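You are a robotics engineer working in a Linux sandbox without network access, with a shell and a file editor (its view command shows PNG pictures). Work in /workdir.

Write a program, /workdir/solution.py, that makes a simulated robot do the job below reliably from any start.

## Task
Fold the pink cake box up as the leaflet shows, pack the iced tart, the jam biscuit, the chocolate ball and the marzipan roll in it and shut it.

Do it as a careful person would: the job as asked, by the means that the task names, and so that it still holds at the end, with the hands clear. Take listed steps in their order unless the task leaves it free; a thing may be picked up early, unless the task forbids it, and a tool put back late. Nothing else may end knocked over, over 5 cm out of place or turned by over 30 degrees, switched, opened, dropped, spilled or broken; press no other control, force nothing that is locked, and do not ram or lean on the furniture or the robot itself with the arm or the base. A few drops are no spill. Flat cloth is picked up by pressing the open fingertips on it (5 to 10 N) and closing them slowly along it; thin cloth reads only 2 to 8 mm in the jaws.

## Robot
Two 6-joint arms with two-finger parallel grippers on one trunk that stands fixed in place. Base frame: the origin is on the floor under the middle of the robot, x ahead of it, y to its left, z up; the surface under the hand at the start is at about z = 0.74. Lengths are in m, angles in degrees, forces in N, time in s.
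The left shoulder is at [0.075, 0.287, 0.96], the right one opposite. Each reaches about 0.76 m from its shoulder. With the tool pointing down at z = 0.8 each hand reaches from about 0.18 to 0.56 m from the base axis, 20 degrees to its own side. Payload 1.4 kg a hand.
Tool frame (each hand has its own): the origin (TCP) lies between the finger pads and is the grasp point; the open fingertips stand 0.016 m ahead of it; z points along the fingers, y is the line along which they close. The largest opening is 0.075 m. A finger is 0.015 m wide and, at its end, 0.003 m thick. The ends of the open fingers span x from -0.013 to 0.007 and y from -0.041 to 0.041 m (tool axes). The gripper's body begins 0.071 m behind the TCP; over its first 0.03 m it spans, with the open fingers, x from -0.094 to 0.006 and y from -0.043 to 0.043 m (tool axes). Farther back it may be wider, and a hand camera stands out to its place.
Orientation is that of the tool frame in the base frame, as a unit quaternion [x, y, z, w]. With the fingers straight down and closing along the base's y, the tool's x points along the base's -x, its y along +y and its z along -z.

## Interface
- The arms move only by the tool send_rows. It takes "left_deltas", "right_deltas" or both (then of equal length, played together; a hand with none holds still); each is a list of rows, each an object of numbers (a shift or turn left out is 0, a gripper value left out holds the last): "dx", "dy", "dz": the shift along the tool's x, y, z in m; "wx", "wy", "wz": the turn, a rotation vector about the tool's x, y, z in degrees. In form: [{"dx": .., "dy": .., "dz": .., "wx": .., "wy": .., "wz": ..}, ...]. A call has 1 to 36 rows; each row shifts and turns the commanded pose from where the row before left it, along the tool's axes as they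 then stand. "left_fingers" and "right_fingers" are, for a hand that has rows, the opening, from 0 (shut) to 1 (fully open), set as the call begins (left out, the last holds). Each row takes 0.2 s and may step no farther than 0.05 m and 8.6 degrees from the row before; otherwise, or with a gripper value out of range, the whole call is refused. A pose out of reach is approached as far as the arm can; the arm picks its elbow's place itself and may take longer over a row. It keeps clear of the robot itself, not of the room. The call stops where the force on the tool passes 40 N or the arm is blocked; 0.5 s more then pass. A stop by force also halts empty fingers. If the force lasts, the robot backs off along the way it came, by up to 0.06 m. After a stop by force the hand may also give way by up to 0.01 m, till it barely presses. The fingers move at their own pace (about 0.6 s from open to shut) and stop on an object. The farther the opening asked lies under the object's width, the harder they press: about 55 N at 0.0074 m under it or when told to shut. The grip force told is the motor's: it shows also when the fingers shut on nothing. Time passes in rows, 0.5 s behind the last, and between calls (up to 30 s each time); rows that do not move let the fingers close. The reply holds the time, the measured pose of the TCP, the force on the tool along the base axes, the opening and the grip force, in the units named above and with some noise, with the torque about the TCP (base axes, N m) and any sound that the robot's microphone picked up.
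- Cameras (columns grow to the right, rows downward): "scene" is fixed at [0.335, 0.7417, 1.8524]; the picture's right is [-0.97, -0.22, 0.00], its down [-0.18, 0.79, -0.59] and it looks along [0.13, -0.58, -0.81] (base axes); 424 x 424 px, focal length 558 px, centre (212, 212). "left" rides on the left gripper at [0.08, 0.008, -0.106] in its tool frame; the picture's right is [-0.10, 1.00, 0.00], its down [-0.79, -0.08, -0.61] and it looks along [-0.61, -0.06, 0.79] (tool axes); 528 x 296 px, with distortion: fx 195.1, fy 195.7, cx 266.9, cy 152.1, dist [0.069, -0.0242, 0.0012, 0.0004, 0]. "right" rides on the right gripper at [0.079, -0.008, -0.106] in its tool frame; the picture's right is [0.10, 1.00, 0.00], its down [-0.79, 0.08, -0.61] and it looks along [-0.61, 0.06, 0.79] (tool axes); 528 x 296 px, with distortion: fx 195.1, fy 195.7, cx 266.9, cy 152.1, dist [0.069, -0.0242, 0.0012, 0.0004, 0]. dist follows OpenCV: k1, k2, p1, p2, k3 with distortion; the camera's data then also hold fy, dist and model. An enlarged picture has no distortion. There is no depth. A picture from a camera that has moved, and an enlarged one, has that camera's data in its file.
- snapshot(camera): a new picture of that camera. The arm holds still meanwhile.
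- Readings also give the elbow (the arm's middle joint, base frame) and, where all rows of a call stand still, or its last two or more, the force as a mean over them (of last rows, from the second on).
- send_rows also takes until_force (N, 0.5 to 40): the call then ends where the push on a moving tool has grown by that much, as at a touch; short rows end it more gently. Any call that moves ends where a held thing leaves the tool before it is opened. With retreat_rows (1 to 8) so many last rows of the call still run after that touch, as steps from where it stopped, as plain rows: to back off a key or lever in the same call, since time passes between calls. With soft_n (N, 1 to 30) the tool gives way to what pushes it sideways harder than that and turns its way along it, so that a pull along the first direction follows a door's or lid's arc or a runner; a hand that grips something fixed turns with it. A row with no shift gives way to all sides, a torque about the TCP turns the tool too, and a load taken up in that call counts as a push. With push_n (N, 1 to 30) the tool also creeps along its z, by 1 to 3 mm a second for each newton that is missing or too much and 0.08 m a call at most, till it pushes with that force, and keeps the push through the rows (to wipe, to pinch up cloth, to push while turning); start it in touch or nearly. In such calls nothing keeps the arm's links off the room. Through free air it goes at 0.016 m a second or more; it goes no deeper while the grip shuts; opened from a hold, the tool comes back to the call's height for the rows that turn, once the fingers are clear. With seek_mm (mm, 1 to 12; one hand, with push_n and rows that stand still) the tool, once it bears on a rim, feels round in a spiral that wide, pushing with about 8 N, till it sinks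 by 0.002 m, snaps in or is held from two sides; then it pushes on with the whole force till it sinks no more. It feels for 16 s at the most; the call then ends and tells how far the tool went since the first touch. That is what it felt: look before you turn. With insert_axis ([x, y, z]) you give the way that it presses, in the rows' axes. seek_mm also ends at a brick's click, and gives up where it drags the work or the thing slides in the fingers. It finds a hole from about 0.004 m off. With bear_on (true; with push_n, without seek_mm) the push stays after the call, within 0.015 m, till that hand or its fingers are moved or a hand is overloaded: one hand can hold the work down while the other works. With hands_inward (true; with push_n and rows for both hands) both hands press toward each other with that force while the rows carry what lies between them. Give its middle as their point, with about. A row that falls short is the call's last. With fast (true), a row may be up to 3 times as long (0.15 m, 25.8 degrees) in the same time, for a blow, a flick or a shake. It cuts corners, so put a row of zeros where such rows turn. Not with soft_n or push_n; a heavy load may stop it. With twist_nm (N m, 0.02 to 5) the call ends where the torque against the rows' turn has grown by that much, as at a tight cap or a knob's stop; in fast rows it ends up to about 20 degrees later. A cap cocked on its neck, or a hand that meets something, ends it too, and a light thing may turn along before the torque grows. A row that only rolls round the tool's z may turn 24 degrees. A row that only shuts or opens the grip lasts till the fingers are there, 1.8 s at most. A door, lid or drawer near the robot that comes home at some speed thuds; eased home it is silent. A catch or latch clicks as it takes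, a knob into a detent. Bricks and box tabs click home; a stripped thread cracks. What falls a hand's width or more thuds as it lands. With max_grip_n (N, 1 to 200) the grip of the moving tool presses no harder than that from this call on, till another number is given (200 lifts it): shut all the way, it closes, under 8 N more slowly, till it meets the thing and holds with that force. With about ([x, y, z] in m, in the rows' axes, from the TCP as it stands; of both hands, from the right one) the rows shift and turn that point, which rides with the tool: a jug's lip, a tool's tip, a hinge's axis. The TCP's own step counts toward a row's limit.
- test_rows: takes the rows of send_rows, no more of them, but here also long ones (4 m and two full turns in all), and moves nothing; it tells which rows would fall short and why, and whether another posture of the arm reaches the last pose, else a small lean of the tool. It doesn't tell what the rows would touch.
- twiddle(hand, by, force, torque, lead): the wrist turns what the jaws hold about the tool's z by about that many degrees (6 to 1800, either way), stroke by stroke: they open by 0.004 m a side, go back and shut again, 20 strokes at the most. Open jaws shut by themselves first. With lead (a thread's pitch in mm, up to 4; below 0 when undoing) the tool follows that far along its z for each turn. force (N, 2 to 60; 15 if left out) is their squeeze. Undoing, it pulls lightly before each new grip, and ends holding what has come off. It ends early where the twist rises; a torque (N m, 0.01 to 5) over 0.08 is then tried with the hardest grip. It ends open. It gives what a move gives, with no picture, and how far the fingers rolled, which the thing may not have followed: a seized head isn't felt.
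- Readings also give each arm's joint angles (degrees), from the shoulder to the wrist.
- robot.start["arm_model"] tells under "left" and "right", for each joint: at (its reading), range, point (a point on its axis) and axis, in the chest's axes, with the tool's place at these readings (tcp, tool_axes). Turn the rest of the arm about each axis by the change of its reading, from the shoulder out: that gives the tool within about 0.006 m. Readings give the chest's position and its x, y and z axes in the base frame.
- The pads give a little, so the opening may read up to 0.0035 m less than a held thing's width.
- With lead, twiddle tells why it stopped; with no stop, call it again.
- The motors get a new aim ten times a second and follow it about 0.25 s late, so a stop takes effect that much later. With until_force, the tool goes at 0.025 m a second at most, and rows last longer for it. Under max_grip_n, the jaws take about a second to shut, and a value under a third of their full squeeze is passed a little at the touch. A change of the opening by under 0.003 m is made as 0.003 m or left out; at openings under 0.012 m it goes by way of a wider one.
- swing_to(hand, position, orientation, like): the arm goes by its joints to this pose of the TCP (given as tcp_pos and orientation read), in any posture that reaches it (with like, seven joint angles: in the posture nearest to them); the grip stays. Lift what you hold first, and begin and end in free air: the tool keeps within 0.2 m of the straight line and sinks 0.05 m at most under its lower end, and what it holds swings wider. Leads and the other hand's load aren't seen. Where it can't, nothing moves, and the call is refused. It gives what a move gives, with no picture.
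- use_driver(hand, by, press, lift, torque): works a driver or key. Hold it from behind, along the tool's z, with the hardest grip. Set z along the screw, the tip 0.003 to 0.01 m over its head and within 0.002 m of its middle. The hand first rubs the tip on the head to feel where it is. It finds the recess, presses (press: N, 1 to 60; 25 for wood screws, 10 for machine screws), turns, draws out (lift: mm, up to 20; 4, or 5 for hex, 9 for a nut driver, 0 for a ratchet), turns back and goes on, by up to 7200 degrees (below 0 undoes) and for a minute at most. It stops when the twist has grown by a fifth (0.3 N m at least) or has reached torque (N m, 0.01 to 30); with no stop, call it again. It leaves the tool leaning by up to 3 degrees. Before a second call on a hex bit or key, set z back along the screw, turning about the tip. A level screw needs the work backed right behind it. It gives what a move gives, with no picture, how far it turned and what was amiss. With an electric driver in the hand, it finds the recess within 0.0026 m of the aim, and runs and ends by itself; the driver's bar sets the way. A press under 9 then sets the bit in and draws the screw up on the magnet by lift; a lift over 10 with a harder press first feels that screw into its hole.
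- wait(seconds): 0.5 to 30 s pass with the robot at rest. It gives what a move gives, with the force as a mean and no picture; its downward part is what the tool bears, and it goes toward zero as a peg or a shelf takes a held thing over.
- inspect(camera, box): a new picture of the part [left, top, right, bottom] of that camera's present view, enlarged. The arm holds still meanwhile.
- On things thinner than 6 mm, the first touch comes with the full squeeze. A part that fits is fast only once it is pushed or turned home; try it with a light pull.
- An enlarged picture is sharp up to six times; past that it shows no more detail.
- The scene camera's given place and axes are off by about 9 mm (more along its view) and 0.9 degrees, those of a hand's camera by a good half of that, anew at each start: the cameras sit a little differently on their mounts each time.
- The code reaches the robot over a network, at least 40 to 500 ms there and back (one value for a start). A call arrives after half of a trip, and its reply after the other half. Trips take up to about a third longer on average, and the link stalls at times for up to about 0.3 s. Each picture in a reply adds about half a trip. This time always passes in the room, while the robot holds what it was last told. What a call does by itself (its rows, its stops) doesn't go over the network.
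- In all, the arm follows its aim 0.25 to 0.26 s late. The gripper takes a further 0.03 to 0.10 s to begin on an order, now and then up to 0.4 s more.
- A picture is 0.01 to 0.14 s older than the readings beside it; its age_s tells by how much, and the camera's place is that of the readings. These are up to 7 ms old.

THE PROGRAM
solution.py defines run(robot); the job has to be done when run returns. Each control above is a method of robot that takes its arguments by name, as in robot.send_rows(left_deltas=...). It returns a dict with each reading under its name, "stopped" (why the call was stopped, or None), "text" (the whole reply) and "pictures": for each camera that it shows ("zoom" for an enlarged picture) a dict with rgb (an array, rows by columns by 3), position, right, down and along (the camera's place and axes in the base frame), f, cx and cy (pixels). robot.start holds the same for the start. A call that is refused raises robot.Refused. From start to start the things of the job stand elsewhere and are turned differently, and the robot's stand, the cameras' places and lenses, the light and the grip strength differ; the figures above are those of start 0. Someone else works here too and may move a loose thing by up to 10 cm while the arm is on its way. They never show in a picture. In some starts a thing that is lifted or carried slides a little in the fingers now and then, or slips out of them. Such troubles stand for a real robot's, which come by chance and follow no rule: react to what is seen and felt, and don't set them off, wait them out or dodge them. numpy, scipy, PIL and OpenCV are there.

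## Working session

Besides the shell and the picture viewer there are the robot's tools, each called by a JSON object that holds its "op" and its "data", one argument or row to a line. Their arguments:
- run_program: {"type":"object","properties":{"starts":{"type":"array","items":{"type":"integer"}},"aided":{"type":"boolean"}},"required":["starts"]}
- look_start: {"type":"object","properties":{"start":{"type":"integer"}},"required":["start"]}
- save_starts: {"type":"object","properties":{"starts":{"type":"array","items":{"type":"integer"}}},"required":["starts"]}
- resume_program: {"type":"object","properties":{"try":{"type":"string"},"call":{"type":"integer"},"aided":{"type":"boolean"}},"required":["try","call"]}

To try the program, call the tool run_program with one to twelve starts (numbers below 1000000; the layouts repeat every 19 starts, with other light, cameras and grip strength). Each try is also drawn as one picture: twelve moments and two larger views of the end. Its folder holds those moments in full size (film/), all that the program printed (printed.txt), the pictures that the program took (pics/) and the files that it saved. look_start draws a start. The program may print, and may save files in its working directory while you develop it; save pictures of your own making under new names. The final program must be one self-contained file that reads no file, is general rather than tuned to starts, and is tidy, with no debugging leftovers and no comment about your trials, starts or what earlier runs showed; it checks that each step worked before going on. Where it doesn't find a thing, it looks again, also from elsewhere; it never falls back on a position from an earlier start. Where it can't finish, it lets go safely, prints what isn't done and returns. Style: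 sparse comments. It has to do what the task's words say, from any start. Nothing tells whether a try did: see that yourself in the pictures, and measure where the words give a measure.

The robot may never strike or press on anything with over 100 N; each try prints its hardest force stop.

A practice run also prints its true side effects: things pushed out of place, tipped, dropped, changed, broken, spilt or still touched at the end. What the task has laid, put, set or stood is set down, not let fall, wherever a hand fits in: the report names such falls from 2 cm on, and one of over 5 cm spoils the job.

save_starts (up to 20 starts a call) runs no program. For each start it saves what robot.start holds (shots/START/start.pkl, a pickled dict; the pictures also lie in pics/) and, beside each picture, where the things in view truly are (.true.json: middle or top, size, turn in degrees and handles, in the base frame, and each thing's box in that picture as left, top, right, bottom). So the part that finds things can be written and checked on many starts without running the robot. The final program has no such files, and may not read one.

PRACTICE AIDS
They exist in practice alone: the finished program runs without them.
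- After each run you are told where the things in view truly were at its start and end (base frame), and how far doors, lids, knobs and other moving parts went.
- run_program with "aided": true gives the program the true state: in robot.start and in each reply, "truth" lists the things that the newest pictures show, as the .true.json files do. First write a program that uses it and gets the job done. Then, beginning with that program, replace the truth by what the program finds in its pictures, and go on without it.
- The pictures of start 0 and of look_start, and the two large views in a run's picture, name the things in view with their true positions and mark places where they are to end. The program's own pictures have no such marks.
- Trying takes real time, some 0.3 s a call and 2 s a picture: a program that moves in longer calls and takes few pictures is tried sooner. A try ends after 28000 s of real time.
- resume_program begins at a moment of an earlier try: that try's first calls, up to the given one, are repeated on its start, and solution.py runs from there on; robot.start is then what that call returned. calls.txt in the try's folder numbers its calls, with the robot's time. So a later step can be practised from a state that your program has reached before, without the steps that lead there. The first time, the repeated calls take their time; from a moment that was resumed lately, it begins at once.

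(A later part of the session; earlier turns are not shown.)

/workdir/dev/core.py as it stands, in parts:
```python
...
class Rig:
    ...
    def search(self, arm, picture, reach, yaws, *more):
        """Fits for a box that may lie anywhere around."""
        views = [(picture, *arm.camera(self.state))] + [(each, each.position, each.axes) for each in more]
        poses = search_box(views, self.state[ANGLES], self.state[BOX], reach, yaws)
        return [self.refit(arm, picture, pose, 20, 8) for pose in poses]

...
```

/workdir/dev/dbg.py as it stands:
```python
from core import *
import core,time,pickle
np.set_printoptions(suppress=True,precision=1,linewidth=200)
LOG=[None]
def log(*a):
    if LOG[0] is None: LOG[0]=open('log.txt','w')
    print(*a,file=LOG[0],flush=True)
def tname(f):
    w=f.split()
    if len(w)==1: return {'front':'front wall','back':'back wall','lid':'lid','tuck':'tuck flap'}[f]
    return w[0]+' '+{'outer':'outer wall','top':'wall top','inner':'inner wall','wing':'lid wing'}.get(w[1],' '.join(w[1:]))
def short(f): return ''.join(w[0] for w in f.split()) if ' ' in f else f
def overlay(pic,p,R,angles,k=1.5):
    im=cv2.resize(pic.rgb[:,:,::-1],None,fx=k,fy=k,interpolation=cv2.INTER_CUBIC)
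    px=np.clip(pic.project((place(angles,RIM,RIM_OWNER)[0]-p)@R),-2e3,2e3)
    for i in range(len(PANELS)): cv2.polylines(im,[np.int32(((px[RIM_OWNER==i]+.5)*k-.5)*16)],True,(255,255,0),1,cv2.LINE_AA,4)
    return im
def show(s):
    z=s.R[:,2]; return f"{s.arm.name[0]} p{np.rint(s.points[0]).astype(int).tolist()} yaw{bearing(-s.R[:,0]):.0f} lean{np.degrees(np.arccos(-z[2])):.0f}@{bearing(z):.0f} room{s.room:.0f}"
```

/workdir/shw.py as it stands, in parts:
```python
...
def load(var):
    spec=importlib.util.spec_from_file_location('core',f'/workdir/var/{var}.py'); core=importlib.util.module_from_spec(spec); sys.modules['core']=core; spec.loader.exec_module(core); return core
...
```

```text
truly, at the end (base frame, m): pink cake box left wall top middle [0.37, 0.224, 0.793], turned to 89.3 degrees (shut 90.0, open 0.0); cake sheet middle [0.488, -0.255, 0.744], turned -168.0 degrees; pink cake box left outer wall middle [0.369, 0.226, 0.767], turned to 89.5 degrees (shut 90.0, open 0.0); pink cake box lid middle [0.41, 0.144, 0.791], turned to 90.8 degrees (shut 90.0, open 0.0); pink cake box tuck flap middle [0.362, 0.12, 0.766], turned to 97.5 degrees (shut 90.0, open 0.0); pink cake box front wall middle [0.357, 0.118, 0.767], turned to 89.2 degrees (shut 90.0, open 0.0); pink cake box right wall top middle [0.45, 0.065, 0.793], turned to 87.2 degrees (shut 90.0, open 0.0); pink cake box right outer wall middle [0.451, 0.063, 0.767], turned to 89.5 degrees (shut 90.0, open 0.0); pink cake box right lid wing middle [0.445, 0.07, 0.771], turned to 88.9 degrees (shut 90.0, open 0.0); pink cake box right inner wall middle [0.448, 0.068, 0.768], turned to 92.0 degrees (shut 90.0, open 0.0)
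truly, parts that move: pink cake box right outer wall turns from 90 (shut) to 0 (open) degrees: -0 at the start, -0 to 90.5 on the way, 89.5 at the end; pink cake box right wall top turns from 90 (shut) to 0 (open) degrees: 0 at the start, 0 to 102.7 on the way, 87.2 at the end; pink cake box right back ear turns from 90 (shut) to 0 (open) degrees: 0 at the start, -0.5 to 151.6 on the way, 89.5 at the end; pink cake box right inner wall turns from 90 (shut) to 0 (open) degrees: 0 at the start, 0 to 109.5 on the way, 92 at the end; pink cake box back wall turns from 90 (shut) to 0 (open) degrees: -0 at the start, -0.2 to 137.3 on the way, 91.5 at the end; pink cake box front wall turns from 90 (shut) to 0 (open) degrees: 0 at the start, 0 to 145.7 on the way, 89.2 at the end; pink cake box right lid wing turns from 90 (shut) to 0 (open) degrees: 0 at the start, 0 to 147.1 on the way, 88.9 at the end; pink cake box lid turns from 90 (shut) to 0 (open) degrees: -0 at the start, -72 to 90.9 on the way, 90.8 at the end

start 70939: the program ran to its end; ended at 1071 s after 501 calls; force stops 0; side effects: none; picture: runs/120_start70939/film.png
truly, at the start (base frame, m): pink cake box middle [0.324, 0.172, 0.741], turned -120.0 degrees; iced tart middle [0.492, -0.21, 0.757], turned 155.0 degrees; pink cake box inside top [0.328, 0.17, 0.742], turned -120.0 degrees; jam biscuit middle [0.405, -0.17, 0.757], turned 155.0 degrees; chocolate ball middle [0.542, -0.101, 0.76], turned 155.0 degrees; marzipan roll middle [0.455, -0.061, 0.758], turned 161.0 degrees; cake sheet middle [0.473, -0.136, 0.745], turned 155.0 degrees; pink cake box right outer wall middle [0.266, 0.07, 0.741], turned to 0.0 degrees (shut 90.0, open 0.0); pink cake box right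 front ear middle [0.196, 0.114, 0.741], turned to 0.0 degrees (shut 90.0, open 0.0); pink cake box right wall top middle [0.252, 0.046, 0.741], turned to 0.0 degrees (shut 90.0, open 0.0); pink cake box right lid wing middle [0.421, -0.001, 0.741], turned to -0.1 degrees (shut 90.0, open 0.0); pink cake box right inner wall middle [0.238, 0.022, 0.741], turned to 0.0 degrees (shut 90.0, open 0.0); pink cake box front wall middle [0.251, 0.214, 0.741], turned to 0.0 degrees (shut 90.0, open 0.0); pink cake box right back ear middle [0.339, 0.031, 0.741], turned to 0.0 degrees (shut 90.0, open 0.0); pink cake box back wall middle [0.398, 0.129, 0.741], turned to 0.0 degrees (shut 90.0, open 0.0); pink cake box left outer wall middle [0.383, 0.273, 0.741], turned to -0.0 degrees (shut 90.0, open 0.0)
truly, at the end (base frame, m): pink cake box left wall top middle [0.385, 0.204, 0.793], turned to 89.3 degrees (shut 90.0, open 0.0); pink cake box left outer wall middle [0.384, 0.206, 0.767], turned to 89.5 degrees (shut 90.0, open 0.0); pink cake box left inner wall middle [0.386, 0.202, 0.768], turned to 89.9 degrees (shut 90.0, open 0.0); pink cake box left lid wing middle [0.386, 0.198, 0.772], turned to 88.8 degrees (shut 90.0, open 0.0); cake sheet middle [0.475, -0.132, 0.744], turned 155.0 degrees; pink cake box lid middle [0.42, 0.123, 0.791], turned to 90.6 degrees (shut 90.0, open 0.0); pink cake box tuck flap middle [0.369, 0.101, 0.766], turned to 91.2 degrees (shut 90.0, open 0.0); pink cake box front wall middle [0.366, 0.099, 0.767], turned to 89.0 degrees (shut 90.0, open 0.0); pink cake box right wall top middle [0.455, 0.041, 0.793], turned to 93.3 degrees (shut 90.0, open 0.0); pink cake box right outer wall middle [0.456, 0.039, 0.767], turned to 89.5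 degrees (shut 90.0, open 0.0); pink cake box right lid wing middle [0.451, 0.046, 0.772], turned to 88.8 degrees (shut 90.0, open 0.0); pink cake box right inner wall middle [0.454, 0.044, 0.767], turned to 85.9 degrees (shut 90.0, open 0.0)
truly, parts that move: pink cake box right outer wall turns from 90 (shut) to 0 (open) degrees: 0 at the start, 0 to 90.5 on the way, 89.5 at the end; pink cake box right front ear turns from 90 (shut) to 0 (open) degrees: 0 at the start, -8.4 to 149.4 on the way, 89.5 at the end; pink cake box right wall top turns from 90 (shut) to 0 (open) degrees: 0 at the start, 0 to 103.1 on the way, 93.3 at the end; pink cake box right lid wing turns from 90 (shut) to 0 (open) degrees: -0.1 at the start, -0.1 to 147.7 on the way, 88.8 at the end; pink cake box right inner wall turns from 90 (shut) to 0 (open) degrees: 0 at the start, 0 to 107.2 on the way, 85.9 at the end; pink cake box front wall turns from 90 (shut) to 0 (open) degrees: 0 at the start, 0 to 144.8 on the way, 89 at the end; pink cake box right back ear turns from 90 (shut) to 0 (open) degrees: 0 at the start, -12.3 to 151.2 on the way, 89.5 at the end; pink cake box back wall turns from 90 (shut) to 0 (open) degrees: 0 at the start, -0.2 to 143.6 on the way, 91.5 at the end

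start 71073: the program ran to its end; ended at 963 s after 518 calls; force stops 0; side effects: none; picture: runs/120_start71073/film.png
truly, at the start (base frame, m): pink cake box middle [0.364, 0.221, 0.741], turned -141.0 degrees; iced tart middle [0.468, -0.179, 0.756], turned -45.0 degrees; pink cake box inside top [0.366, 0.217, 0.742], turned -141.0 degrees; jam biscuit middle [0.536, -0.247, 0.756], turned -45.0 degrees; chocolate ball middle [0.384, -0.265, 0.759], turned -45.0 degrees; marzipan roll middle [0.452, -0.332, 0.756], turned -39.0 degrees; pink cake box right inner wall middle [0.23, 0.111, 0.741], turned to 0.0 degrees (shut 90.0, open 0.0); pink cake box right wall top middle [0.251, 0.128, 0.741], turned to 0.0 degrees (shut 90.0, open 0.0); pink cake box right back ear middle [0.328, 0.084, 0.741], turned to 0.0 degrees (shut 90.0, open 0.0); pink cake box right outer wall middle [0.273, 0.146, 0.741], turned to -0.0 degrees (shut 90.0, open 0.0); pink cake box right lid wing middle [0.393, 0.024, 0.741], turned to 0.0 degrees (shut 90.0, open 0.0); pink cake box right front ear middle [0.223, 0.212, 0.741], turned to -0.0 degrees (shut 90.0, open 0.0); pink cake box back wall middle [0.417, 0.155, 0.741], turned to -0.0 degrees (shut 90.0, open 0.0); pink cake box lid middle [0.47, 0.091, 0.741], turned to 0.0 degrees (shut 90.0, open 0.0); pink cake box front wall middle [0.31, 0.286, 0.741], turned to 0.0 degrees (shut 90.0, open 0.0); pink cake box tuck flap middle [0.521, 0.029, 0.741], turned to 0.0 degrees (shut 90.0, open 0.0)
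truly, at the end (base frame, m): cake sheet middle [0.46, -0.256, 0.744], turned -45.0 degrees; pink cake box left wall top middle [0.388, 0.208, 0.793], turned to 89.5 degrees (shut 90.0, open 0.0); pink cake box left outer wall middle [0.387, 0.21, 0.767], turned to 89.5 degrees (shut 90.0, open 0.0); pink cake box left lid wing middle [0.388, 0.201, 0.771], turned to 88.8 degrees (shut 90.0, open 0.0); pink cake box lid middle [0.425, 0.127, 0.791], turned to 90.7 degrees (shut 90.0, open 0.0); pink cake box tuck flap middle [0.376, 0.104, 0.766], turned to 95.8 degrees (shut 90.0, open 0.0); pink cake box front wall middle [0.372, 0.102, 0.767], turned to 89.1 degrees (shut 90.0, open 0.0); pink cake box right wall top middle [0.463, 0.047, 0.793], turned to 88.0 degrees (shut 90.0, open 0.0); pink cake box right outer wall middle [0.464, 0.045, 0.767], turned to 89.5 degrees (shut 90.0, open 0.0); pink cake box right lid wing middle [0.458, 0.052, 0.771], turned to 91.6 degrees (shut 90.0, open 0.0); pink cake box right inner wall middle [0.462, 0.049, 0.768], turned to 91.2 degrees (shut 90.0, open 0.0)
truly, parts that move: pink cake box right inner wall turns from 90 (shut) to 0 (open) degrees: 0 at the start, 0 to 106.7 on the way, 91.2 at the end; pink cake box right wall top turns from 90 (shut) to 0 (open) degrees: 0 at the start, 0 to 100.5 on the way, 88 at the end; pink cake box right back ear turns from 90 (shut) to 0 (open) degrees: 0 at the start, -11.5 to 148.3 on the way, 89.5 at the end; pink cake box right outer wall turns from 90 (shut) to 0 (open) degrees: -0 at the start, -0 to 90.3 on the way, 89.5 at the end; pink cake box right lid wing turns from 90 (shut) to 0 (open) degrees: 0 at the start, 0 to 155.9 on the way, 91.6 at the end; pink cake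 box right front ear turns from 90 (shut) to 0 (open) degrees: -0 at the start, -8.2 to 150.2 on the way, 89.5 at the end; pink cake box back wall turns from 90 (shut) to 0 (open) degrees: -0 at the start, -0.1 to 143.3 on the way, 91.5 at the end; pink cake box lid turns from 90 (shut) to 0 (open) degrees: 0 at the start, -78 to 90.8 on the way, 90.7 at the end

start 71207: the program ran to its end; ended at 928 s after 492 calls; force stops 0; side effects: none; picture: runs/120_start71207/film.png
truly, at the start (base frame, m): pink cake box middle [0.372, 0.25, 0.741], turned -90.0 degrees; iced tart middle [0.373, -0.064, 0.756], turned 8.0 degrees; pink cake box inside top [0.376, 0.25, 0.742], turned -90.0 degrees; jam biscuit middle [0.468, -0.05, 0.756], turned 8.0 degrees; chocolate ball middle [0.391, -0.183, 0.759], turned 8.0 degrees; marzipan roll middle [0.486, -0.169, 0.756], turned 14.0 degrees; pink cake box right outer wall middle [0.372, 0.133, 0.741], turned to -0.0 degrees (shut 90.0, open 0.0); pink cake box right wall top middle [0.372, 0.105, 0.741], turned to 0.0 degrees (shut 90.0, open 0.0); pink cake box right front ear middle [0.289, 0.136, 0.741], turned to -0.0 degrees (shut 90.0, open 0.0); pink cake box front wall middle [0.288, 0.25, 0.741], turned to 0.0 degrees (shut 90.0, open 0.0); pink cake box right inner wall middle [0.372, 0.077, 0.741], turned to 0.0 degrees (shut 90.0, open 0.0); pink cake box right back ear middle [0.455, 0.136, 0.741], turned to 0.0 degrees (shut 90.0, open 0.0); cake sheet middle [0.429, -0.116, 0.744], turned 8.0 degrees; pink cake box back wall middle [0.456, 0.25, 0.741], turned to -0.0 degrees (shut 90.0, open 0.0); pink cake box left outer wall middle [0.371, 0.367, 0.741], turned to -0.0 degrees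 (shut 90.0, open 0.0); pink cake box right lid wing middle [0.542, 0.149, 0.741], turned to 0.0 degrees (shut 90.0, open 0.0)
truly, at the end (base frame, m): pink cake box left wall top middle [0.39, 0.207, 0.793], turned to 90.5 degrees (shut 90.0, open 0.0); cake sheet middle [0.429, -0.116, 0.744], turned 8.0 degrees; pink cake box left outer wall middle [0.389, 0.209, 0.767], turned to 89.5 degrees (shut 90.0, open 0.0); pink cake box lid middle [0.427, 0.126, 0.791], turned to 90.7 degrees (shut 90.0, open 0.0); pink cake box tuck flap middle [0.378, 0.104, 0.766], turned to 94.8 degrees (shut 90.0, open 0.0); pink cake box front wall middle [0.374, 0.102, 0.767], turned to 89.1 degrees (shut 90.0, open 0.0); pink cake box right wall top middle [0.464, 0.046, 0.793], turned to 89.9 degrees (shut 90.0, open 0.0); pink cake box right outer wall middle [0.465, 0.044, 0.767], turned to 89.5 degrees (shut 90.0, open 0.0); pink cake box right lid wing middle [0.46, 0.051, 0.771], turned to 92.1 degrees (shut 90.0, open 0.0); pink cake box right inner wall middle [0.463, 0.048, 0.767], turned to 89.3 degrees (shut 90.0, open 0.0)
truly, parts that move: pink cake box right outer wall turns from 90 (shut) to 0 (open) degrees: -0 at the start, -0.2 to 90.5 on the way, 89.5 at the end; pink cake box right wall top turns from 90 (shut) to 0 (open) degrees: 0 at the start, -0.5 to 100 on the way, 89.9 at the end; pink cake box right front ear turns from 90 (shut) to 0 (open) degrees: -0 at the start, -8.7 to 150.8 on the way, 89.5 at the end; pink cake box front wall turns from 90 (shut) to 0 (open) degrees: 0 at the start, 0 to 145 on the way, 89.1 at the end; pink cake box right inner wall turns from 90 (shut) to 0 (open) degrees: 0 at the start, -0.3 to 106.3 on the way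, 89.3 at the end; pink cake box right back ear turns from 90 (shut) to 0 (open) degrees: 0 at the start, -14.6 to 150.5 on the way, 89.5 at the end; pink cake box back wall turns from 90 (shut) to 0 (open) degrees: -0 at the start, -0.1 to 144.8 on the way, 91.5 at the end; pink cake box left outer wall turns from 90 (shut) to 0 (open) degrees: -0 at the start, -1.3 to 90.5 on the way, 89.5 at the end

start 71341: the program ran to its end; ended at 890 s after 484 calls; force stops 0; side effects: none; picture: runs/120_start71341/film.png
truly, at the start (base frame, m): pink cake box middle [0.35, 0.167, 0.741], turned -110.0 degrees; iced tart middle [0.341, -0.169, 0.756], turned -36.0 degrees; pink cake box inside top [0.354, 0.166, 0.742], turned -110.0 degrees; jam biscuit middle [0.419, -0.226, 0.756], turned -36.0 degrees; chocolate ball middle [0.271, -0.266, 0.759], turned -36.0 degrees; marzipan roll middle [0.348, -0.323, 0.756], turned -30.0 degrees; pink cake box right wall top middle [0.302, 0.03, 0.741], turned to 0.0 degrees (shut 90.0, open 0.0); pink cake box right outer wall middle [0.311, 0.057, 0.741], turned to -0.0 degrees (shut 90.0, open 0.0); pink cake box right front ear middle [0.234, 0.087, 0.741], turned to -0.0 degrees (shut 90.0, open 0.0); pink cake box right inner wall middle [0.292, 0.004, 0.741], turned to 0.0 degrees (shut 90.0, open 0.0); pink cake box right back ear middle [0.39, 0.032, 0.741], turned to 0.0 degrees (shut 90.0, open 0.0); pink cake box front wall middle [0.271, 0.195, 0.741], turned to 0.0 degrees (shut 90.0, open 0.0); cake sheet middle [0.345, -0.246, 0.744], turned -36.0 degrees; pink cake box back wall middle [0.43, 0.139, 0.741], turned to -0.0 degrees (shut 90.0, open 0.0); pink cake box right lid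 wing middle [0.477, 0.014, 0.741], turned to 0.0 degrees (shut 90.0, open 0.0); pink cake box lid middle [0.509, 0.111, 0.741], turned to -0.0 degrees (shut 90.0, open 0.0)
truly, at the end (base frame, m): cake sheet middle [0.345, -0.246, 0.744], turned -36.0 degrees; pink cake box left wall top middle [0.375, 0.221, 0.793], turned to 90.8 degrees (shut 90.0, open 0.0); pink cake box left outer wall middle [0.374, 0.223, 0.767], turned to 89.5 degrees (shut 90.0, open 0.0); pink cake box lid middle [0.415, 0.142, 0.791], turned to 90.7 degrees (shut 90.0, open 0.0); pink cake box tuck flap middle [0.367, 0.118, 0.766], turned to 95.6 degrees (shut 90.0, open 0.0); pink cake box front wall middle [0.362, 0.116, 0.767], turned to 89.1 degrees (shut 90.0, open 0.0); pink cake box right wall top middle [0.455, 0.063, 0.793], turned to 87.9 degrees (shut 90.0, open 0.0); pink cake box right outer wall middle [0.456, 0.061, 0.767], turned to 89.5 degrees (shut 90.0, open 0.0); pink cake box right lid wing middle [0.451, 0.067, 0.771], turned to 88.9 degrees (shut 90.0, open 0.0); pink cake box right inner wall middle [0.454, 0.065, 0.768], turned to 91.3 degrees (shut 90.0, open 0.0)
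truly, parts that move: pink cake box right wall top turns from 90 (shut) to 0 (open) degrees: 0 at the start, 0 to 103.7 on the way, 87.9 at the end; pink cake box right outer wall turns from 90 (shut) to 0 (open) degrees: -0 at the start, -0.2 to 90.5 on the way, 89.5 at the end; pink cake box right front ear turns from 90 (shut) to 0 (open) degrees: -0 at the start, -8.8 to 149.4 on the way, 89.5 at the end; pink cake box right inner wall turns from 90 (shut) to 0 (open) degrees: 0 at the start, 0 to 107 on the way, 91.3 at the end; pink cake box right back ear turns from 90 (shut) to 0 (open) degrees: 0 at the start, -2.4 to 148.1 on the way, 89.5 at the end; pink cake box front wall turns from 90 (shut) to 0 (open) degrees: 0 at the start, 0 to 145 on the way, 89.1 at the end; pink cake box back wall turns from 90 (shut) to 0 (open) degrees: -0 at the start, -0.2 to 138.4 on the way, 91.5 at the end; pink cake box right lid wing turns from 90 (shut) to 0 (open) degrees: 0 at the start, 0 to 145.7 on the way, 88.9 at the end

start 71475: the program ran to its end; ended at 1133 s after 512 calls; force stops 0; side effects: none; picture: runs/120_start71475/film.png
truly, at the start (base frame, m): pink cake box middle [0.458, 0.169, 0.741], turned -88.0 degrees; iced tart middle [0.51, -0.221, 0.756], turned 95.0 degrees; pink cake box inside top [0.462, 0.169, 0.742], turned -88.0 degrees; jam biscuit middle [0.501, -0.125, 0.756], turned 95.0 degrees; chocolate ball middle [0.629, -0.209, 0.759], turned 95.0 degrees; marzipan roll middle [0.62, -0.114, 0.756], turned 101.0 degrees; pink cake box front wall middle [0.374, 0.167, 0.741], turned to 0.0 degrees (shut 90.0, open 0.0); pink cake box right front ear middle [0.378, 0.053, 0.741], turned to -0.0 degrees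 (shut 90.0, open 0.0); pink cake box left front ear middle [0.372, 0.281, 0.741], turned to -0.0 degrees (shut 90.0, open 0.0); pink cake box right outer wall middle [0.461, 0.052, 0.741], turned to -0.0 degrees (shut 90.0, open 0.0); pink cake box right wall top middle [0.462, 0.024, 0.741], turned to 0.0 degrees (shut 90.0, open 0.0); pink cake box left outer wall middle [0.455, 0.286, 0.741], turned to -0.0 degrees (shut 90.0, open 0.0); pink cake box right inner wall middle [0.463, -0.004, 0.741], turned to 0.0 degrees (shut 90.0, open 0.0); pink cake box left wall top middle [0.454, 0.314, 0.741], turned to 0.0 degrees (shut 90.0, open 0.0); pink cake box back wall middle [0.543, 0.171, 0.741], turned to -0.0 degrees (shut 90.0, open 0.0); pink cake box right back ear middle [0.544, 0.057, 0.741], turned to 0.0 degrees (shut 90.0, open 0.0)
truly, at the end (base frame, m): pink cake box left wall top middle [0.388, 0.191, 0.793], turned to 89.1 degrees (shut 90.0, open 0.0); pink cake box left outer wall middle [0.387, 0.193, 0.767], turned to 89.5 degrees (shut 90.0, open 0.0); cake sheet middle [0.566, -0.167, 0.744], turned 95.0 degrees; pink cake box right wall top middle [0.458, 0.027, 0.793], turned to 88.1 degrees (shut 90.0, open 0.0); pink cake box lid middle [0.423, 0.109, 0.791], turned to 90.7 degrees (shut 90.0, open 0.0); pink cake box right outer wall middle [0.458, 0.025, 0.767], turned to 89.5 degrees (shut 90.0, open 0.0); pink cake box right lid wing middle [0.453, 0.032, 0.771], turned to 90.2 degrees (shut 90.0, open 0.0); pink cake box right inner wall middle [0.456, 0.03, 0.768], turned to 91.1 degrees (shut 90.0, open 0.0); pink cake box tuck flap middle [0.373, 0.088, 0.766], turned to 95.3 degrees (shut 90.0, open 0.0); pink cake box front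 wall middle [0.369, 0.086, 0.767], turned to 89.1 degrees (shut 90.0, open 0.0)
truly, parts that move: pink cake box front wall turns from 90 (shut) to 0 (open) degrees: 0 at the start, 0 to 145 on the way, 89.1 at the end; pink cake box right front ear turns from 90 (shut) to 0 (open) degrees: -0 at the start, -8.8 to 149.4 on the way, 89.5 at the end; pink cake box left front ear turns from 90 (shut) to 0 (open) degrees: -0 at the start, -8.8 to 150.4 on the way, 89.5 at the end; pink cake box right outer wall turns from 90 (shut) to 0 (open) degrees: -0 at the start, -0.1 to 90.5 on the way, 89.5 at the end; pink cake box right wall top turns from 90 (shut) to 0 (open) degrees: 0 at the start, -0.3 to 90.5 on the way, 88.1 at the end; pink cake box left outer wall turns from 90 (shut) to 0 (open) degrees: -0 at the start, -0.3 to 90.5 on the way, 89.5 at the end; pink cake box right inner wall turns from 90 (shut) to 0 (open) degrees: 0 at the start, -0.2 to 106.7 on the way, 91.1 at the end; pink cake box left wall top turns from 90 (shut) to 0 (open) degrees: 0 at the start, 0 to 103.2 on the way, 89.1 at the end
```

```bash
cd /workdir && for r in 120_start70537 120_start70671; do echo $r; ls runs/$r/pics | grep png | awk -F_ '$1>340' | sed 's/.png//;s/_left/l/;s/_right/r/;s/_scene/s/' | tr '\n' ' '; echo; done; head -3 runs/120_start70537/calls.txt; ls runs/120_start70537/pics | tail -3; cat runs/120_start70537/pics/$(ls runs/120_start70537/pics | grep json | tail -1)
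```

```text
120_start70537
342r 344r 352r 354r 357r 362r 364r 366r 368r 370r 378r 380r 383r 388r 390r 392r 401r 406r 408r 410r 418r 420r 423r 428r 430r 432r 439r 441r 445r 450r 453l 455l 460r 472r 488r 492r 502l 512l 514l 524l 527l 541l 
120_start70671
343r 346r 348r 355r 357r 360r 365r 368r 370r 377r 379r 382r 387r 390r 392r 399r 401r 404r 409r 412r 414r 421r 423r 426r 428r 430r 437r 439r 441r 449r 451r 453r 455r 463r 465r 467r 469r 471r 478r 481r 483r 490r 492r 494r 496r 504r 506r 508r 510r 512r 524s 525l 528r 530r 532r 539r 541r 543r 546r 553r 555r 558r 563r 566l 568l 573r 576r 587r 602r 605r 616l 626l 628l 637l 640l 655l 
1 1.8 s send_rows
2 2.8 s send_rows
3 2.9 s snapshot
527_left.png
541_left.json
541_left.png
{"position": [0.3026, 0.4241, 0.9132], "right": [0.9295, 0.3584, 0.0871], "down": [-0.0138, -0.2021, 0.9792], "along": [0.3686, -0.9115, -0.1829], "f": 195.1, "cx": 266.9, "cy": 152.1, "fy": 195.7, "dist": [0.069, -0.0242, 0.0012, 0.0004, 0], "model": "radial", "age_s": 0.045}
```

```bash
cd /workdir && cat dev/harness.py | sed -n '1,40p;60,120p' | cut -c1-260
```

```text
from dbg import *
import traceback,os,copy
class Wrap:
    def __init__(s,robot): s._r=robot; s.start=robot.start; s.Refused=robot.Refused; s.n=0; s.truth={}; s.seen=[]; s.t=0; s.lastpics={}; s.eat(robot.start)
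    def eat(s,r):
        if 'truth' in r:
            s.seen=[t['name'].replace('pink cake box ','') for t in r['truth']]
            for n,t in zip(s.seen,r['truth']): s.truth[n]=t
        if 'right' in r.get('pictures',{}): s.lastpic=r['pictures']['right']
        s.lastpics.update(r.get('pictures',{}))
        if 'left_ft_force' in r: s.F={k:np.linalg.norm(r[k+'_ft_force']) for k in('left','right')}
        s.t=r.get('t',s.t); s.reply=r; return r
    def __getattr__(s,k):
        f=getattr(s._r,k)
        def g(**kw):
            s.n+=1; r=s.eat(f(**kw))
            if k not in('snapshot','inspect'):
                ex=[l[:210] for l in r['text'].split('\n') if not l.startswith(('left_','right_','t:','chest','left joints','right joints','stops so','stopped: None','stopped: no'))]
                if max(s.F.values())>28: log('  F',s.n,{k[0]:np.round(r[k+'_ft_force']).astype(int).tolist() for k in s.F if s.F[k]>28},[f.name for f in traceback.extract_stack()[-6:-2] if f.name not in('move','go','run')][-1:])
                if ex: log('  #',s.n,ex,*([repr(r['stopped'])[:60]] if r['stopped'] else []))
            return r
        return g
def dev(Base):
    class Dev(Base):
        verbose=True
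        def note(s,tag,arm=None,at=O):
            if not s.verbose: return
            r=s.robot
            if arm is not None and r.truth and s.last!=r.n: r.snapshot(camera=arm.name)
            a=' '.join(f"{short(f)}={r.truth[tname(f)]['now']:.0f}({s.angle(f):.0f})" for f in FLAPS if tname(f) in r.seen and (abs(r.truth[tname(f)]['now'])>2 or abs(s.angle(f))>2) and not (abs(s.angle(f)-89)<2.5 and abs(r.truth[tname(f)]['now']-89.5)<3))
            b=r.truth.get('pink cake box')
            log(f'{r.n} {r.t:.0f}s {tag}',*([arm.name[0],s.where(arm,at),'f',s.push(arm),f'w{arm.width:.1f}/{getattr(arm,"squeeze",0):.0f}',*(['e',(inverse(arm.side,*arm.sent)-arm.joints-arm.sag-arm.drag)] if s.errs else [])] if arm else []),*[f'F{k[0]}{v:.0f}
        def push(self, arm):
            """The force that the joints' deflection tells of, in the box's axes."""
            weights = 1 / vec(6, 8, 7, 0.7, 0.7, 0.7)
            torques = JOINT_STIFFNESS * np.radians((inverse(arm.side,*arm.sent)-arm.joints-arm.sag-arm.drag))
            J = jacobian(arm.side, arm.joints)[:3]
            return box_frame(self.state)[1].T @ np.linalg.lstsq(J.T * weights[:, None], weights * torques, rcond=None)[0]
        last=-1; errs=False; clicks=0
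        def judge(s,arm,pic,*a):
        def film(s,size=450,p=None):
            c=s.scene0; d=(box_frame(s.state)[0]+[0,0,50] if p is None else p)-c.position; u,v=c.project(d@c.axes); r=c.focal[0]*size/2/(d@c.axes[:,2])
            u,v=np.clip([u,v],r,424-r); z=s.robot.inspect(camera='scene',box=[float(x) for x in(u-r,v-r,u+r,v+r)])['pictures']['zoom']
            os.makedirs('ov',exist_ok=True); cv2.imwrite(f'ov/{s.robot.n:03d}z.jpg',z['rgb'][:,:,::-1])
        def zoom(s,arm,at=O,r=45):
            p,A=arm.camera_mount(s.state); u,v=s.pic0.project((at-p)@A)
            u,v=np.clip(u,r,528-r),np.clip(v,r,296-r); z=s.robot.inspect(camera=arm.name,box=[float(x) for x in(u-r,v-r,u+r,v+r)])['pictures']['zoom']
            os.makedirs('ov',exist_ok=True); cv2.imwrite(f'ov/{s.robot.n:03d}h.jpg',z['rgb'][:,:,::-1])
        def peek(s,arm,point,r=30,flat=None):
            p,A=s.view(arm); u,v=s.pic0.project((point-p)@A)
            u,v=np.clip(u,r,528-r),np.clip(v,r,296-r); z=s.robot.inspect(camera=arm.name,box=[float(x) for x in(u-r,v-r,u+r,v+r)])['pictures']['zoom']
            os.makedirs('ov',exist_ok=True); cv2.imwrite(f'ov/{s.robot.n:03d}p.jpg',z['rgb'][:,:,::-1])
            if flat:
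                zp=Picture(z); wide=s.pic; A2=A@(wide.axes.T@zp.axes); k=12
                gu,gv=np.meshgrid(np.arange(-flat*k,flat*k)/k,np.arange(-15*k,15*k)/k)
                P=np.stack([point[0]+gu,point[1]-gv,0*gu+point[2]],-1); px=zp.project((P-p)@A2).astype(np.float32)
                im=cv2.remap(z['rgb'][:,:,::-1],px[...,0],px[...,1],cv2.INTER_LINEAR)
                for m in range(-14,15,2): cv2.line(im,(0,(15-m)*k),(10+10*(m%10==0),(15-m)*k),(255,0,0))
                for m in range(-flat,flat,2): cv2.line(im,((flat+m)*k,0),((flat+m)*k,10+10*(m%10==0)),(255,0,0))
                cv2.imwrite(f'ov/{s.robot.n:03d}f.jpg',im)
        pic0=Picture(pickle.load(open('/workdir/shots/0/start.pkl','rb'))['pictures']['left'])
    def make(robot,ck=None):
        w=Wrap(robot)
        if ck is None:
            g=Dev(w); g.scene0=Picture(robot.start['pictures']['scene']); return g
        g=Dev.__new__(Dev); d,w.n,w.truth=pickle.load(open(ck,'rb')); g.__dict__.update(d); g.robot=w
        for a in g.arms:
            if not hasattr(a,'adrift'): a.adrift=False
        return g
    return make
def guard(f):
    def run(robot):
        try: f(robot)
        except Exception: log(traceback.format_exc()[-700:])
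    return run
NAMES=[s[0].__name__ for s in STEPS]
def drive(robot,ck=None,until=None,cls=None):
    g=dev(cls or Closer)(robot,ck); g.shots=[]
    if ck is None: g.park(g.right)
    name=ck and os.path.basename(ck)[3:-4]
    first=0 if ck is None else NAMES.index({'find_blank':'survey','set_box':'fold_left_side'}.get(name,name))+1
    if not hasattr(g,'packed'): g.cakes,g.packed,g.places,g.surveys={},[],[],0
    for step,(_,_,flaps) in zip(NAMES[first:],STEPS[first:]):
        g.step=step
        def logged(g):
            try: getattr(g,step)()
            except Exception as e:
                log('RETRY',g.robot.n,repr(e),[f.name for f in traceback.extract_tb(e.__traceback__)][1:]); g.film(); raise
        try: attempt(g,logged,flaps)
        except Exception:
            log(traceback.format_exc()[-300:]); print('FAILED in',step); g.film(); break
        if step=='pack' and g.robot.truth:
            T=g.robot.truth; b=T['pink cake box']; B=rot(Z,b['yaw']+90)
            log('  ',*[f"{n[:5]} {(np.array(T[n]['centre'])-b['centre'])*1e3@B} t{T[n]['tilt']}" for n in CAKES])
        g.ck(step)
        if step==until: return g
    g.clear_hands()
    return g
def borrow(robot,ck):
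    """a job with the calibration of another run on the same start, and the box as it truly is"""
    g=dev(Closer)(robot,ck); g.shots=[]; r=g.robot; r.n=0; g.wait(0.5)
```

```bash
cd /workdir && cat > ps.py <<'E'
"""ps.py run n...: montage of a try's own pictures, with the fingertips' place"""
import sys,glob,json,cv2,numpy as np
ims=[]
for n in sys.argv[2:]:
    p=glob.glob(f'runs/{sys.argv[1]}/pics/{int(n):03d}_*.png')[0]; d=json.load(open(p[:-3]+'json'))
    im=cv2.imread(p); im=np.ascontiguousarray(im[:250,84:444]) if im.shape[1]==528 else cv2.resize(im,(360,250))
    cv2.putText(im,f"{n} {np.rint(np.array(d['position'])*1000).astype(int)}",(3,244),0,0.45,(0,255,255),1); ims.append(im)
while len(ims)%4: ims.append(ims[0]*0)
cv2.imwrite('m.png',np.vstack([np.hstack(ims[i:i+4]) for i in range(0,len(ims),4)]))
E
python3 ps.py 120_start70537 342 344 352 354 357 362 364 366 368 370 378 380 383 388 390 392
```

```text
(no output)
```

View /workdir/m.png

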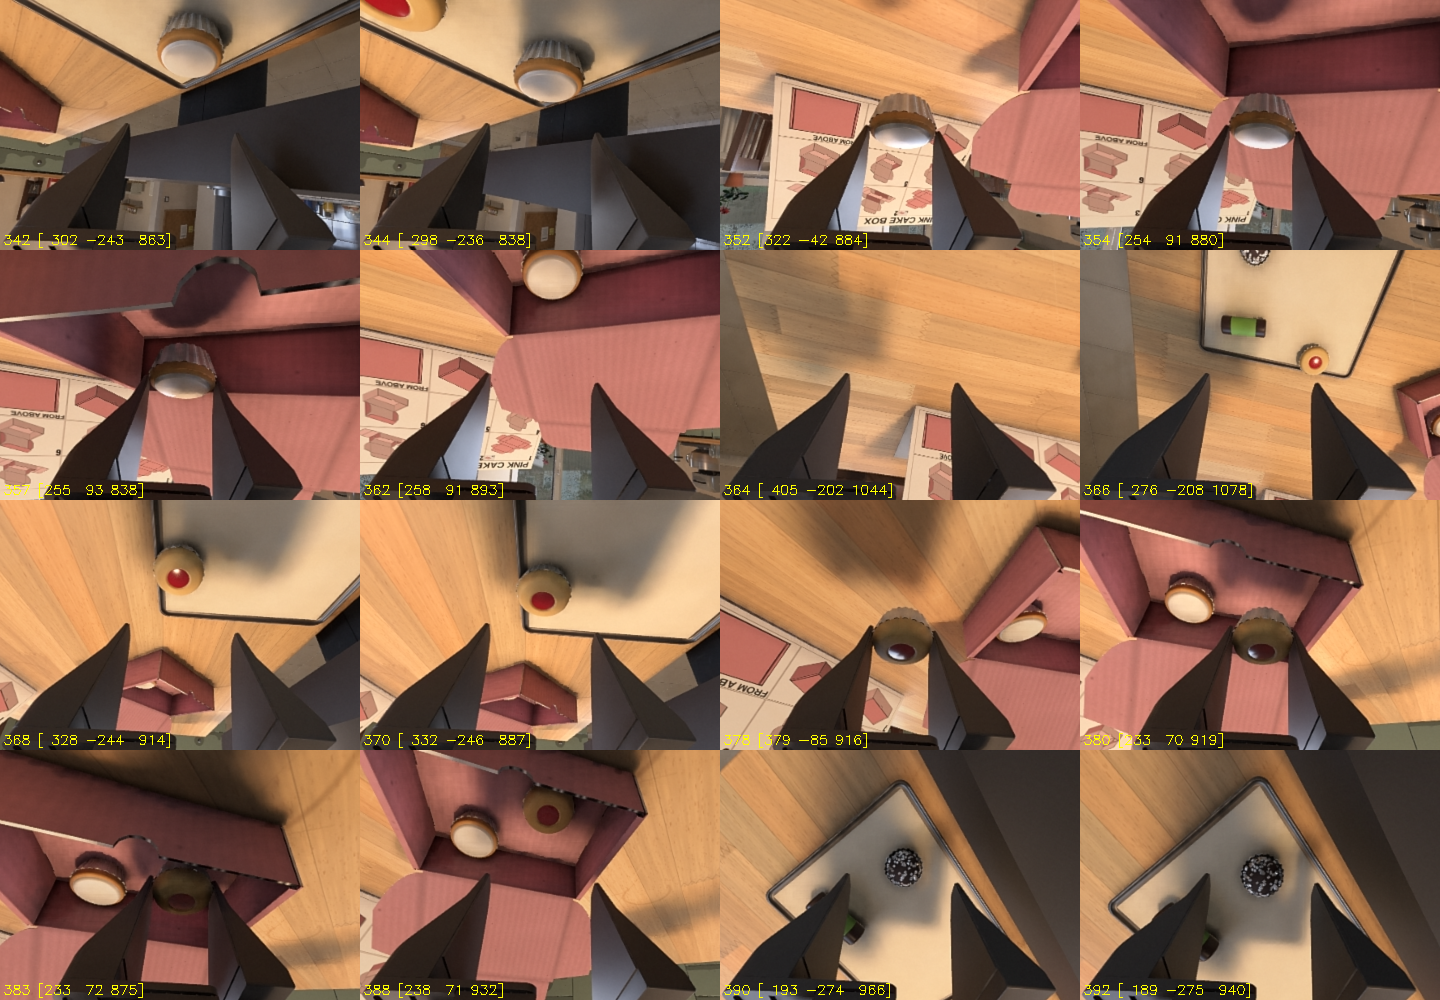

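```bash
cd /workdir && python3 ps.py 120_start70671 412 414 421 423 426 428 430 437 439 441 449 451 453 455 463 465 467 469 471 478
```

```text
(no output)
```

View /workdir/m.png

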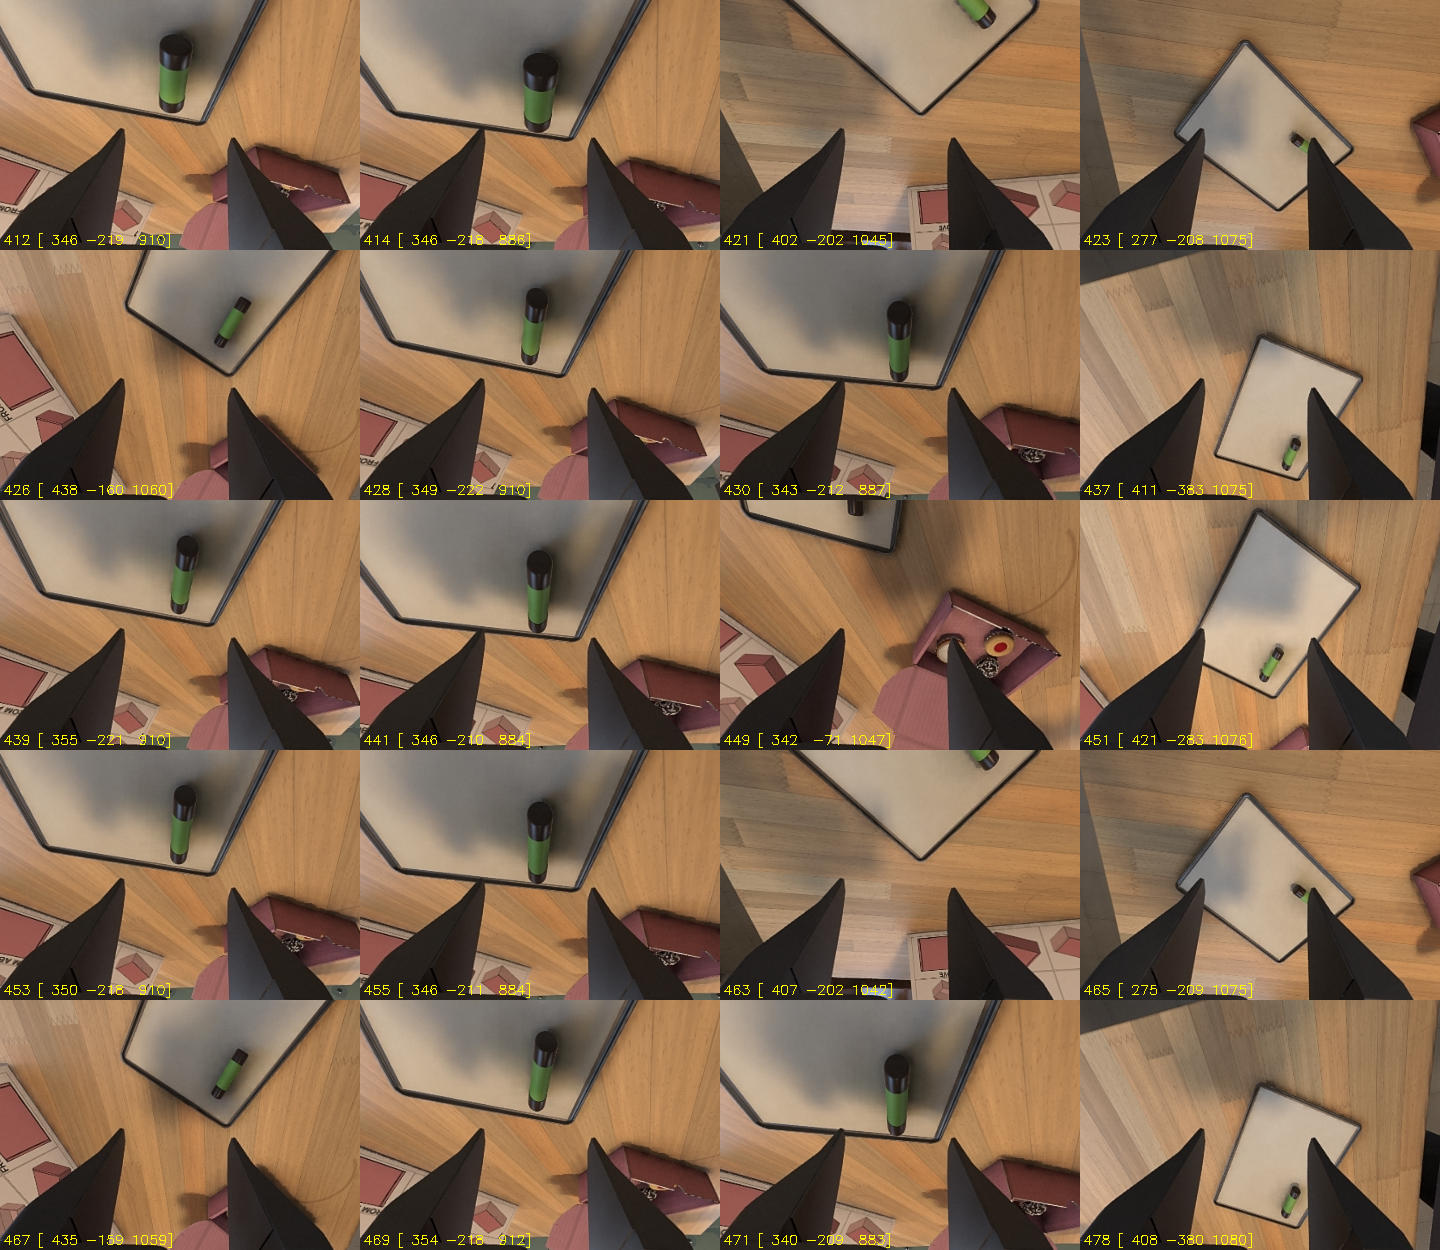

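```bash
cd /workdir && python3 - <<'E'
import glob,re
from collections import defaultdict
D=defaultdict(list)
for f in sorted(glob.glob('runs/112_*/log.txt')+glob.glob('runs/119_*/log.txt')):
    if '60036' in f: continue
    name=None; st=''
    for l in open(f):
        m=re.search(r's (\w+ \w+) plan',l)
        if m: name=m[1]; st=''
        if 'left the tool' in l: st='*'
        m=re.search(r'grip \[.*?\] ([\d.]+) N.* w([\d.]+)/',l)
        if m and name: D[name].append((float(m[2]),float(m[1]),st,f[14:19]))
for k,v in D.items(): print(k,' '.join(f'{w}/{s}{t}' for w,s,t,_ in sorted(v)))
E
cat src/d_hands.py | head -120; grep -n "max_grip_n" src/*.py
```

```text
iced tart 42.2/0.1 43.7/0.3 46.6/2.3 46.6/2.5 46.7/2.3 46.9/2.4 47.3/2.0 47.3/2.3 47.4/1.7 47.4/2.3 47.5/1.7 47.5/1.8 47.5/2.0 47.5/2.1 47.5/2.3 47.5/2.4 47.6/1.5 47.6/2.1 47.6/2.5 47.7/1.9
jam biscuit 39.9/3.7 40.3/3.1 40.5/3.4 40.6/2.8 40.6/3.9 40.8/3.3 40.9/2.8 41.1/2.5 41.2/1.9 41.4/2.5 41.6/2.0 41.6/2.1 41.6/2.2 41.6/2.5 41.7/2.3 41.8/1.7 41.8/2.6
chocolate ball 33.8/4.7 34.2/4.4 34.4/3.8 34.7/3.7 34.8/4.0 35.0/3.2 35.0/4.3 35.2/2.9 35.2/3.7 36.2/2.6 36.3/2.4 36.3/2.7 36.4/2.5 36.4/2.5 36.4/2.7 36.5/2.0 36.6/2.7 36.7/2.7
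marzipan roll 20.5/6.3* 20.6/5.5* 21.1/5.5 21.3/2.4* 21.3/5.7 21.3/5.7 21.3/5.8 21.7/4.5 21.9/3.6 22.2/2.0 22.6/2.7 22.7/2.6 22.7/2.7 22.8/2.4 22.9/2.2 22.9/2.6 22.9/3.3
# ---------------------------------------------------------------- moves; poses are in the box's frame

FREE_NEAR, FREE_FAR, FREE_RIGHT = 180, 628, 32
SURVEY_PLACES = (330, 190), (330, 330), (400, 60), (430, 220)


def hand(yaw, toward=X, lean=0):
    """Tool axes, fingers down: the camera behind the heading yaw, the tips swung by lean toward a direction."""
    return rot(np.cross(toward, Z), lean) @ rot(Z, yaw) @ DOWN


def pad(R, direction, opening=75):
    """The tool's point at the end of the finger pad that lies toward a direction."""
    return np.sign(R[:, 1] @ direction) * opening / 2 * Y


def lower_corner(R):
    return np.clip(-60 * R[2, 0], -5, 5) * X


def astride(inward, camera_side, skew=0):
    """Tool axes, on the flat blank, with a pad on each face of the card and the fingers pointing inward."""
    return rot(Z, skew) @ np.c_[camera_side, np.cross(inward, camera_side), inward]


def family(flap):
    return [flap] + [name for child, panel in PANELS.items() if panel[0] == flap for name in family(child)]


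class Hands(Rig):
    def note(self, *a):
        pass

    def rim(self):
        return place(self.state[ANGLES], RIM, RIM_OWNER)[0]

    def held(self, panel, point, R, shape=None):
        """The pose of a hand that holds a panel at a point of the flat blank."""
        o, F = panel_frames(self.angles(shape or {}))[panel]
        return o + F @ point, F @ R

    def go(self, arm, *poses, force=O, at=O, **options):
        return self.move(arm, *[self.aim(arm, *pose, force, at) for pose in poses], **options)

    def travel(self, arm, goal, opening):
        height = max(self.rim()[:, 2].max(), 40) + 30
        return self.move(arm, *self.transit(arm, goal, height), opening=opening, step=40, swing=8.2)

    def park(self, arm):
        for _ in range(3):
            if self.travel(arm, (vec(300, 460 if arm is self.left else -300, 950), DOWN), None):
                return

    def confirm(self, arm, *guesses):
        if not self.look(arm, *guesses):
            raise Failure('the box does not look as it should')

    def peer(self, arm, point, R, *guesses, at=O):
        """Goes to a pose by the box with open fingers and looks at it from there."""
        self.travel(arm, within_reach(arm.side, *self.aim(arm, point, R, at=at)), 75)
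        self.confirm(arm, *guesses)

    def hover(self, arm, point, R, *guesses, at=O):
        """Peers until the box is found where it was expected."""
        for _ in range(4):
            self.peer(arm, point, R, *guesses, at=at)
            if np.linalg.norm(self.where(arm, at) - point) < 15:
                return
        raise Failure(f'the {arm.name} hand does not get to the box')

    def survey(self, flaps=()):
        """Searches the table for the box, from several places if need be; the flaps named may stand anyhow."""
        arm = self.left
        for x, y in SURVEY_PLACES:
            self.travel(arm, within_reach(1, vec(x, y, 960), hand(0, X, -15)), 75)
            scene, picture = Picture(self.robot.snapshot(camera='scene')['pictures']['scene']), self.snapshot(arm)
            self.state[:2] = 400, y
            backing = lambda state: scene.agreement(*box_view(state, scene.position, scene.axes), state[ANGLES])
            best = max(self.search(arm, picture, 192, np.arange(-180, 180, 8), scene),
                       key=lambda fit: fit.score + backing(fit.state) / 25)
            if self.adopt([self.reshape(arm, picture, best, flaps)]):
                self.note('found', arm)
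                return
        raise Failure('the box is not to be found')

    def clear_hands(self):
        for arm in self.arms:
            if self.pose(arm)[0][2] < TABLE + 195:
                slack = self.aim_world(arm, *self.pose(arm))
                self.move(arm, slack, opening=min(75, arm.width + 22), max_grip_n=200, pause=3)
                self.withdraw(arm, 70)
            self.park(arm)

    def astray(self, pose):
        return np.linalg.norm(self.state[:2] - pose[:2]) > 30 or abs(self.state[2] - pose[2]) > 12

    def pin(self, arm, spot, R, force=12):
        """Holds the card down with the shut fingers."""
        at = lower_corner(R)
        self.hover(arm, spot - 95 * R[:, 2], R, at=at)
        self.go(arm, (spot - 85 * R[:, 2], R), at=at, opening=0, pause=1)
        self.go(arm, (spot - 13 * R[:, 2], R), at=at, step=20)
        touch, pressed = (self.aim(arm, spot + CARD * Z, R, -f * Z, at)[0] for f in (0, force))
        force *= 132 / max(132, np.linalg.norm(pressed - touch))
        self.go(arm, (spot + CARD * Z, R), at=at, step=5)
        for push in force * vec(1, 0.8, 0.6):
            self.move(arm, *[self.aim(arm, spot + CARD * Z, R, -f * push * Z, at) for f in (0.33, 0.67, 1)], step=12)
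            if not self.interrupted():
                return
        raise Failure(f'the {arm.name} hand cannot hold the box down')

    def withdraw(self, arm, distance=85, opening=None):
        """Lets off any push and draws the hand back along its fingers."""
        tip, R = self.pose(arm)
        back = within_reach(arm.side, *self.aim_world(arm, tip - distance * R[:, 2], R))
        self.move(arm, self.aim_world(arm, tip, R), back, opening=opening)

    def in_free_area(self, x, y, yaw, margin=0):
        """The nearest pose at which the box keeps off the robot, the tray and the leaflet."""
        reach = self.rim() @ rot(Z, yaw).T
src/d_hands.py:90:                self.move(arm, slack, opening=min(75, arm.width + 22), max_grip_n=200, pause=3)
src/e_fold.py:45:            self.move(arm, opening=54 - np.clip(self.angle(flap) - 8, 0, 20) / 2, max_grip_n=squeeze)
src/e_fold.py:52:        self.go(arm, (anchor + 2 * Z, tilted(tilt)), at=at, opening=75, max_grip_n=200)
src/e_fold.py:392:            self.go(arm, *forks(37, (91, 36, 19)), opening=37, step=5, max_grip_n=30)
src/e_fold.py:403:        self.go(arm, self.fork_wall(arm, y, height, 0, 15), opening=15, step=6, pause=1, max_grip_n=200)
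src/e_fold.py:404:        self.go(arm, self.fork_wall(arm, y, height, 0, 6), force=-2 * Z, opening=0, max_grip_n=26, pause=3)
src/e_fold.py:407:            self.move(arm, opening=0, max_grip_n=200, pause=1)
src/e_fold.py:410:        self.move(arm, opening=0, max_grip_n=grip, pause=2)
src/e_fold.py:426:            self.go(arm, self.fork_wall(arm, y, 4, 0, 6), opening=15, max_grip_n=200)
src/e_fold.py:427:        self.move(arm, opening=0, max_grip_n=200)
src/f_pack.py:153:        self.move(arm, opening=0.8 * cake.width, max_grip_n=CAKE_GRIP, pause=6)
src/f_pack.py:200:        self.move(arm, opening=CAKES[name].width + 4, max_grip_n=200, pause=1)
src/f_pack.py:226:                self.move(self.right, opening=min(75, CAKES[name].width + 20), max_grip_n=200)
src/g_shut.py:135:        self.move(arm, opening=0, max_grip_n=200)
src/g_shut.py:173:        self.go(arm, self.fork(), force=1.5 * along, opening=17, max_grip_n=200, pause=3)
```

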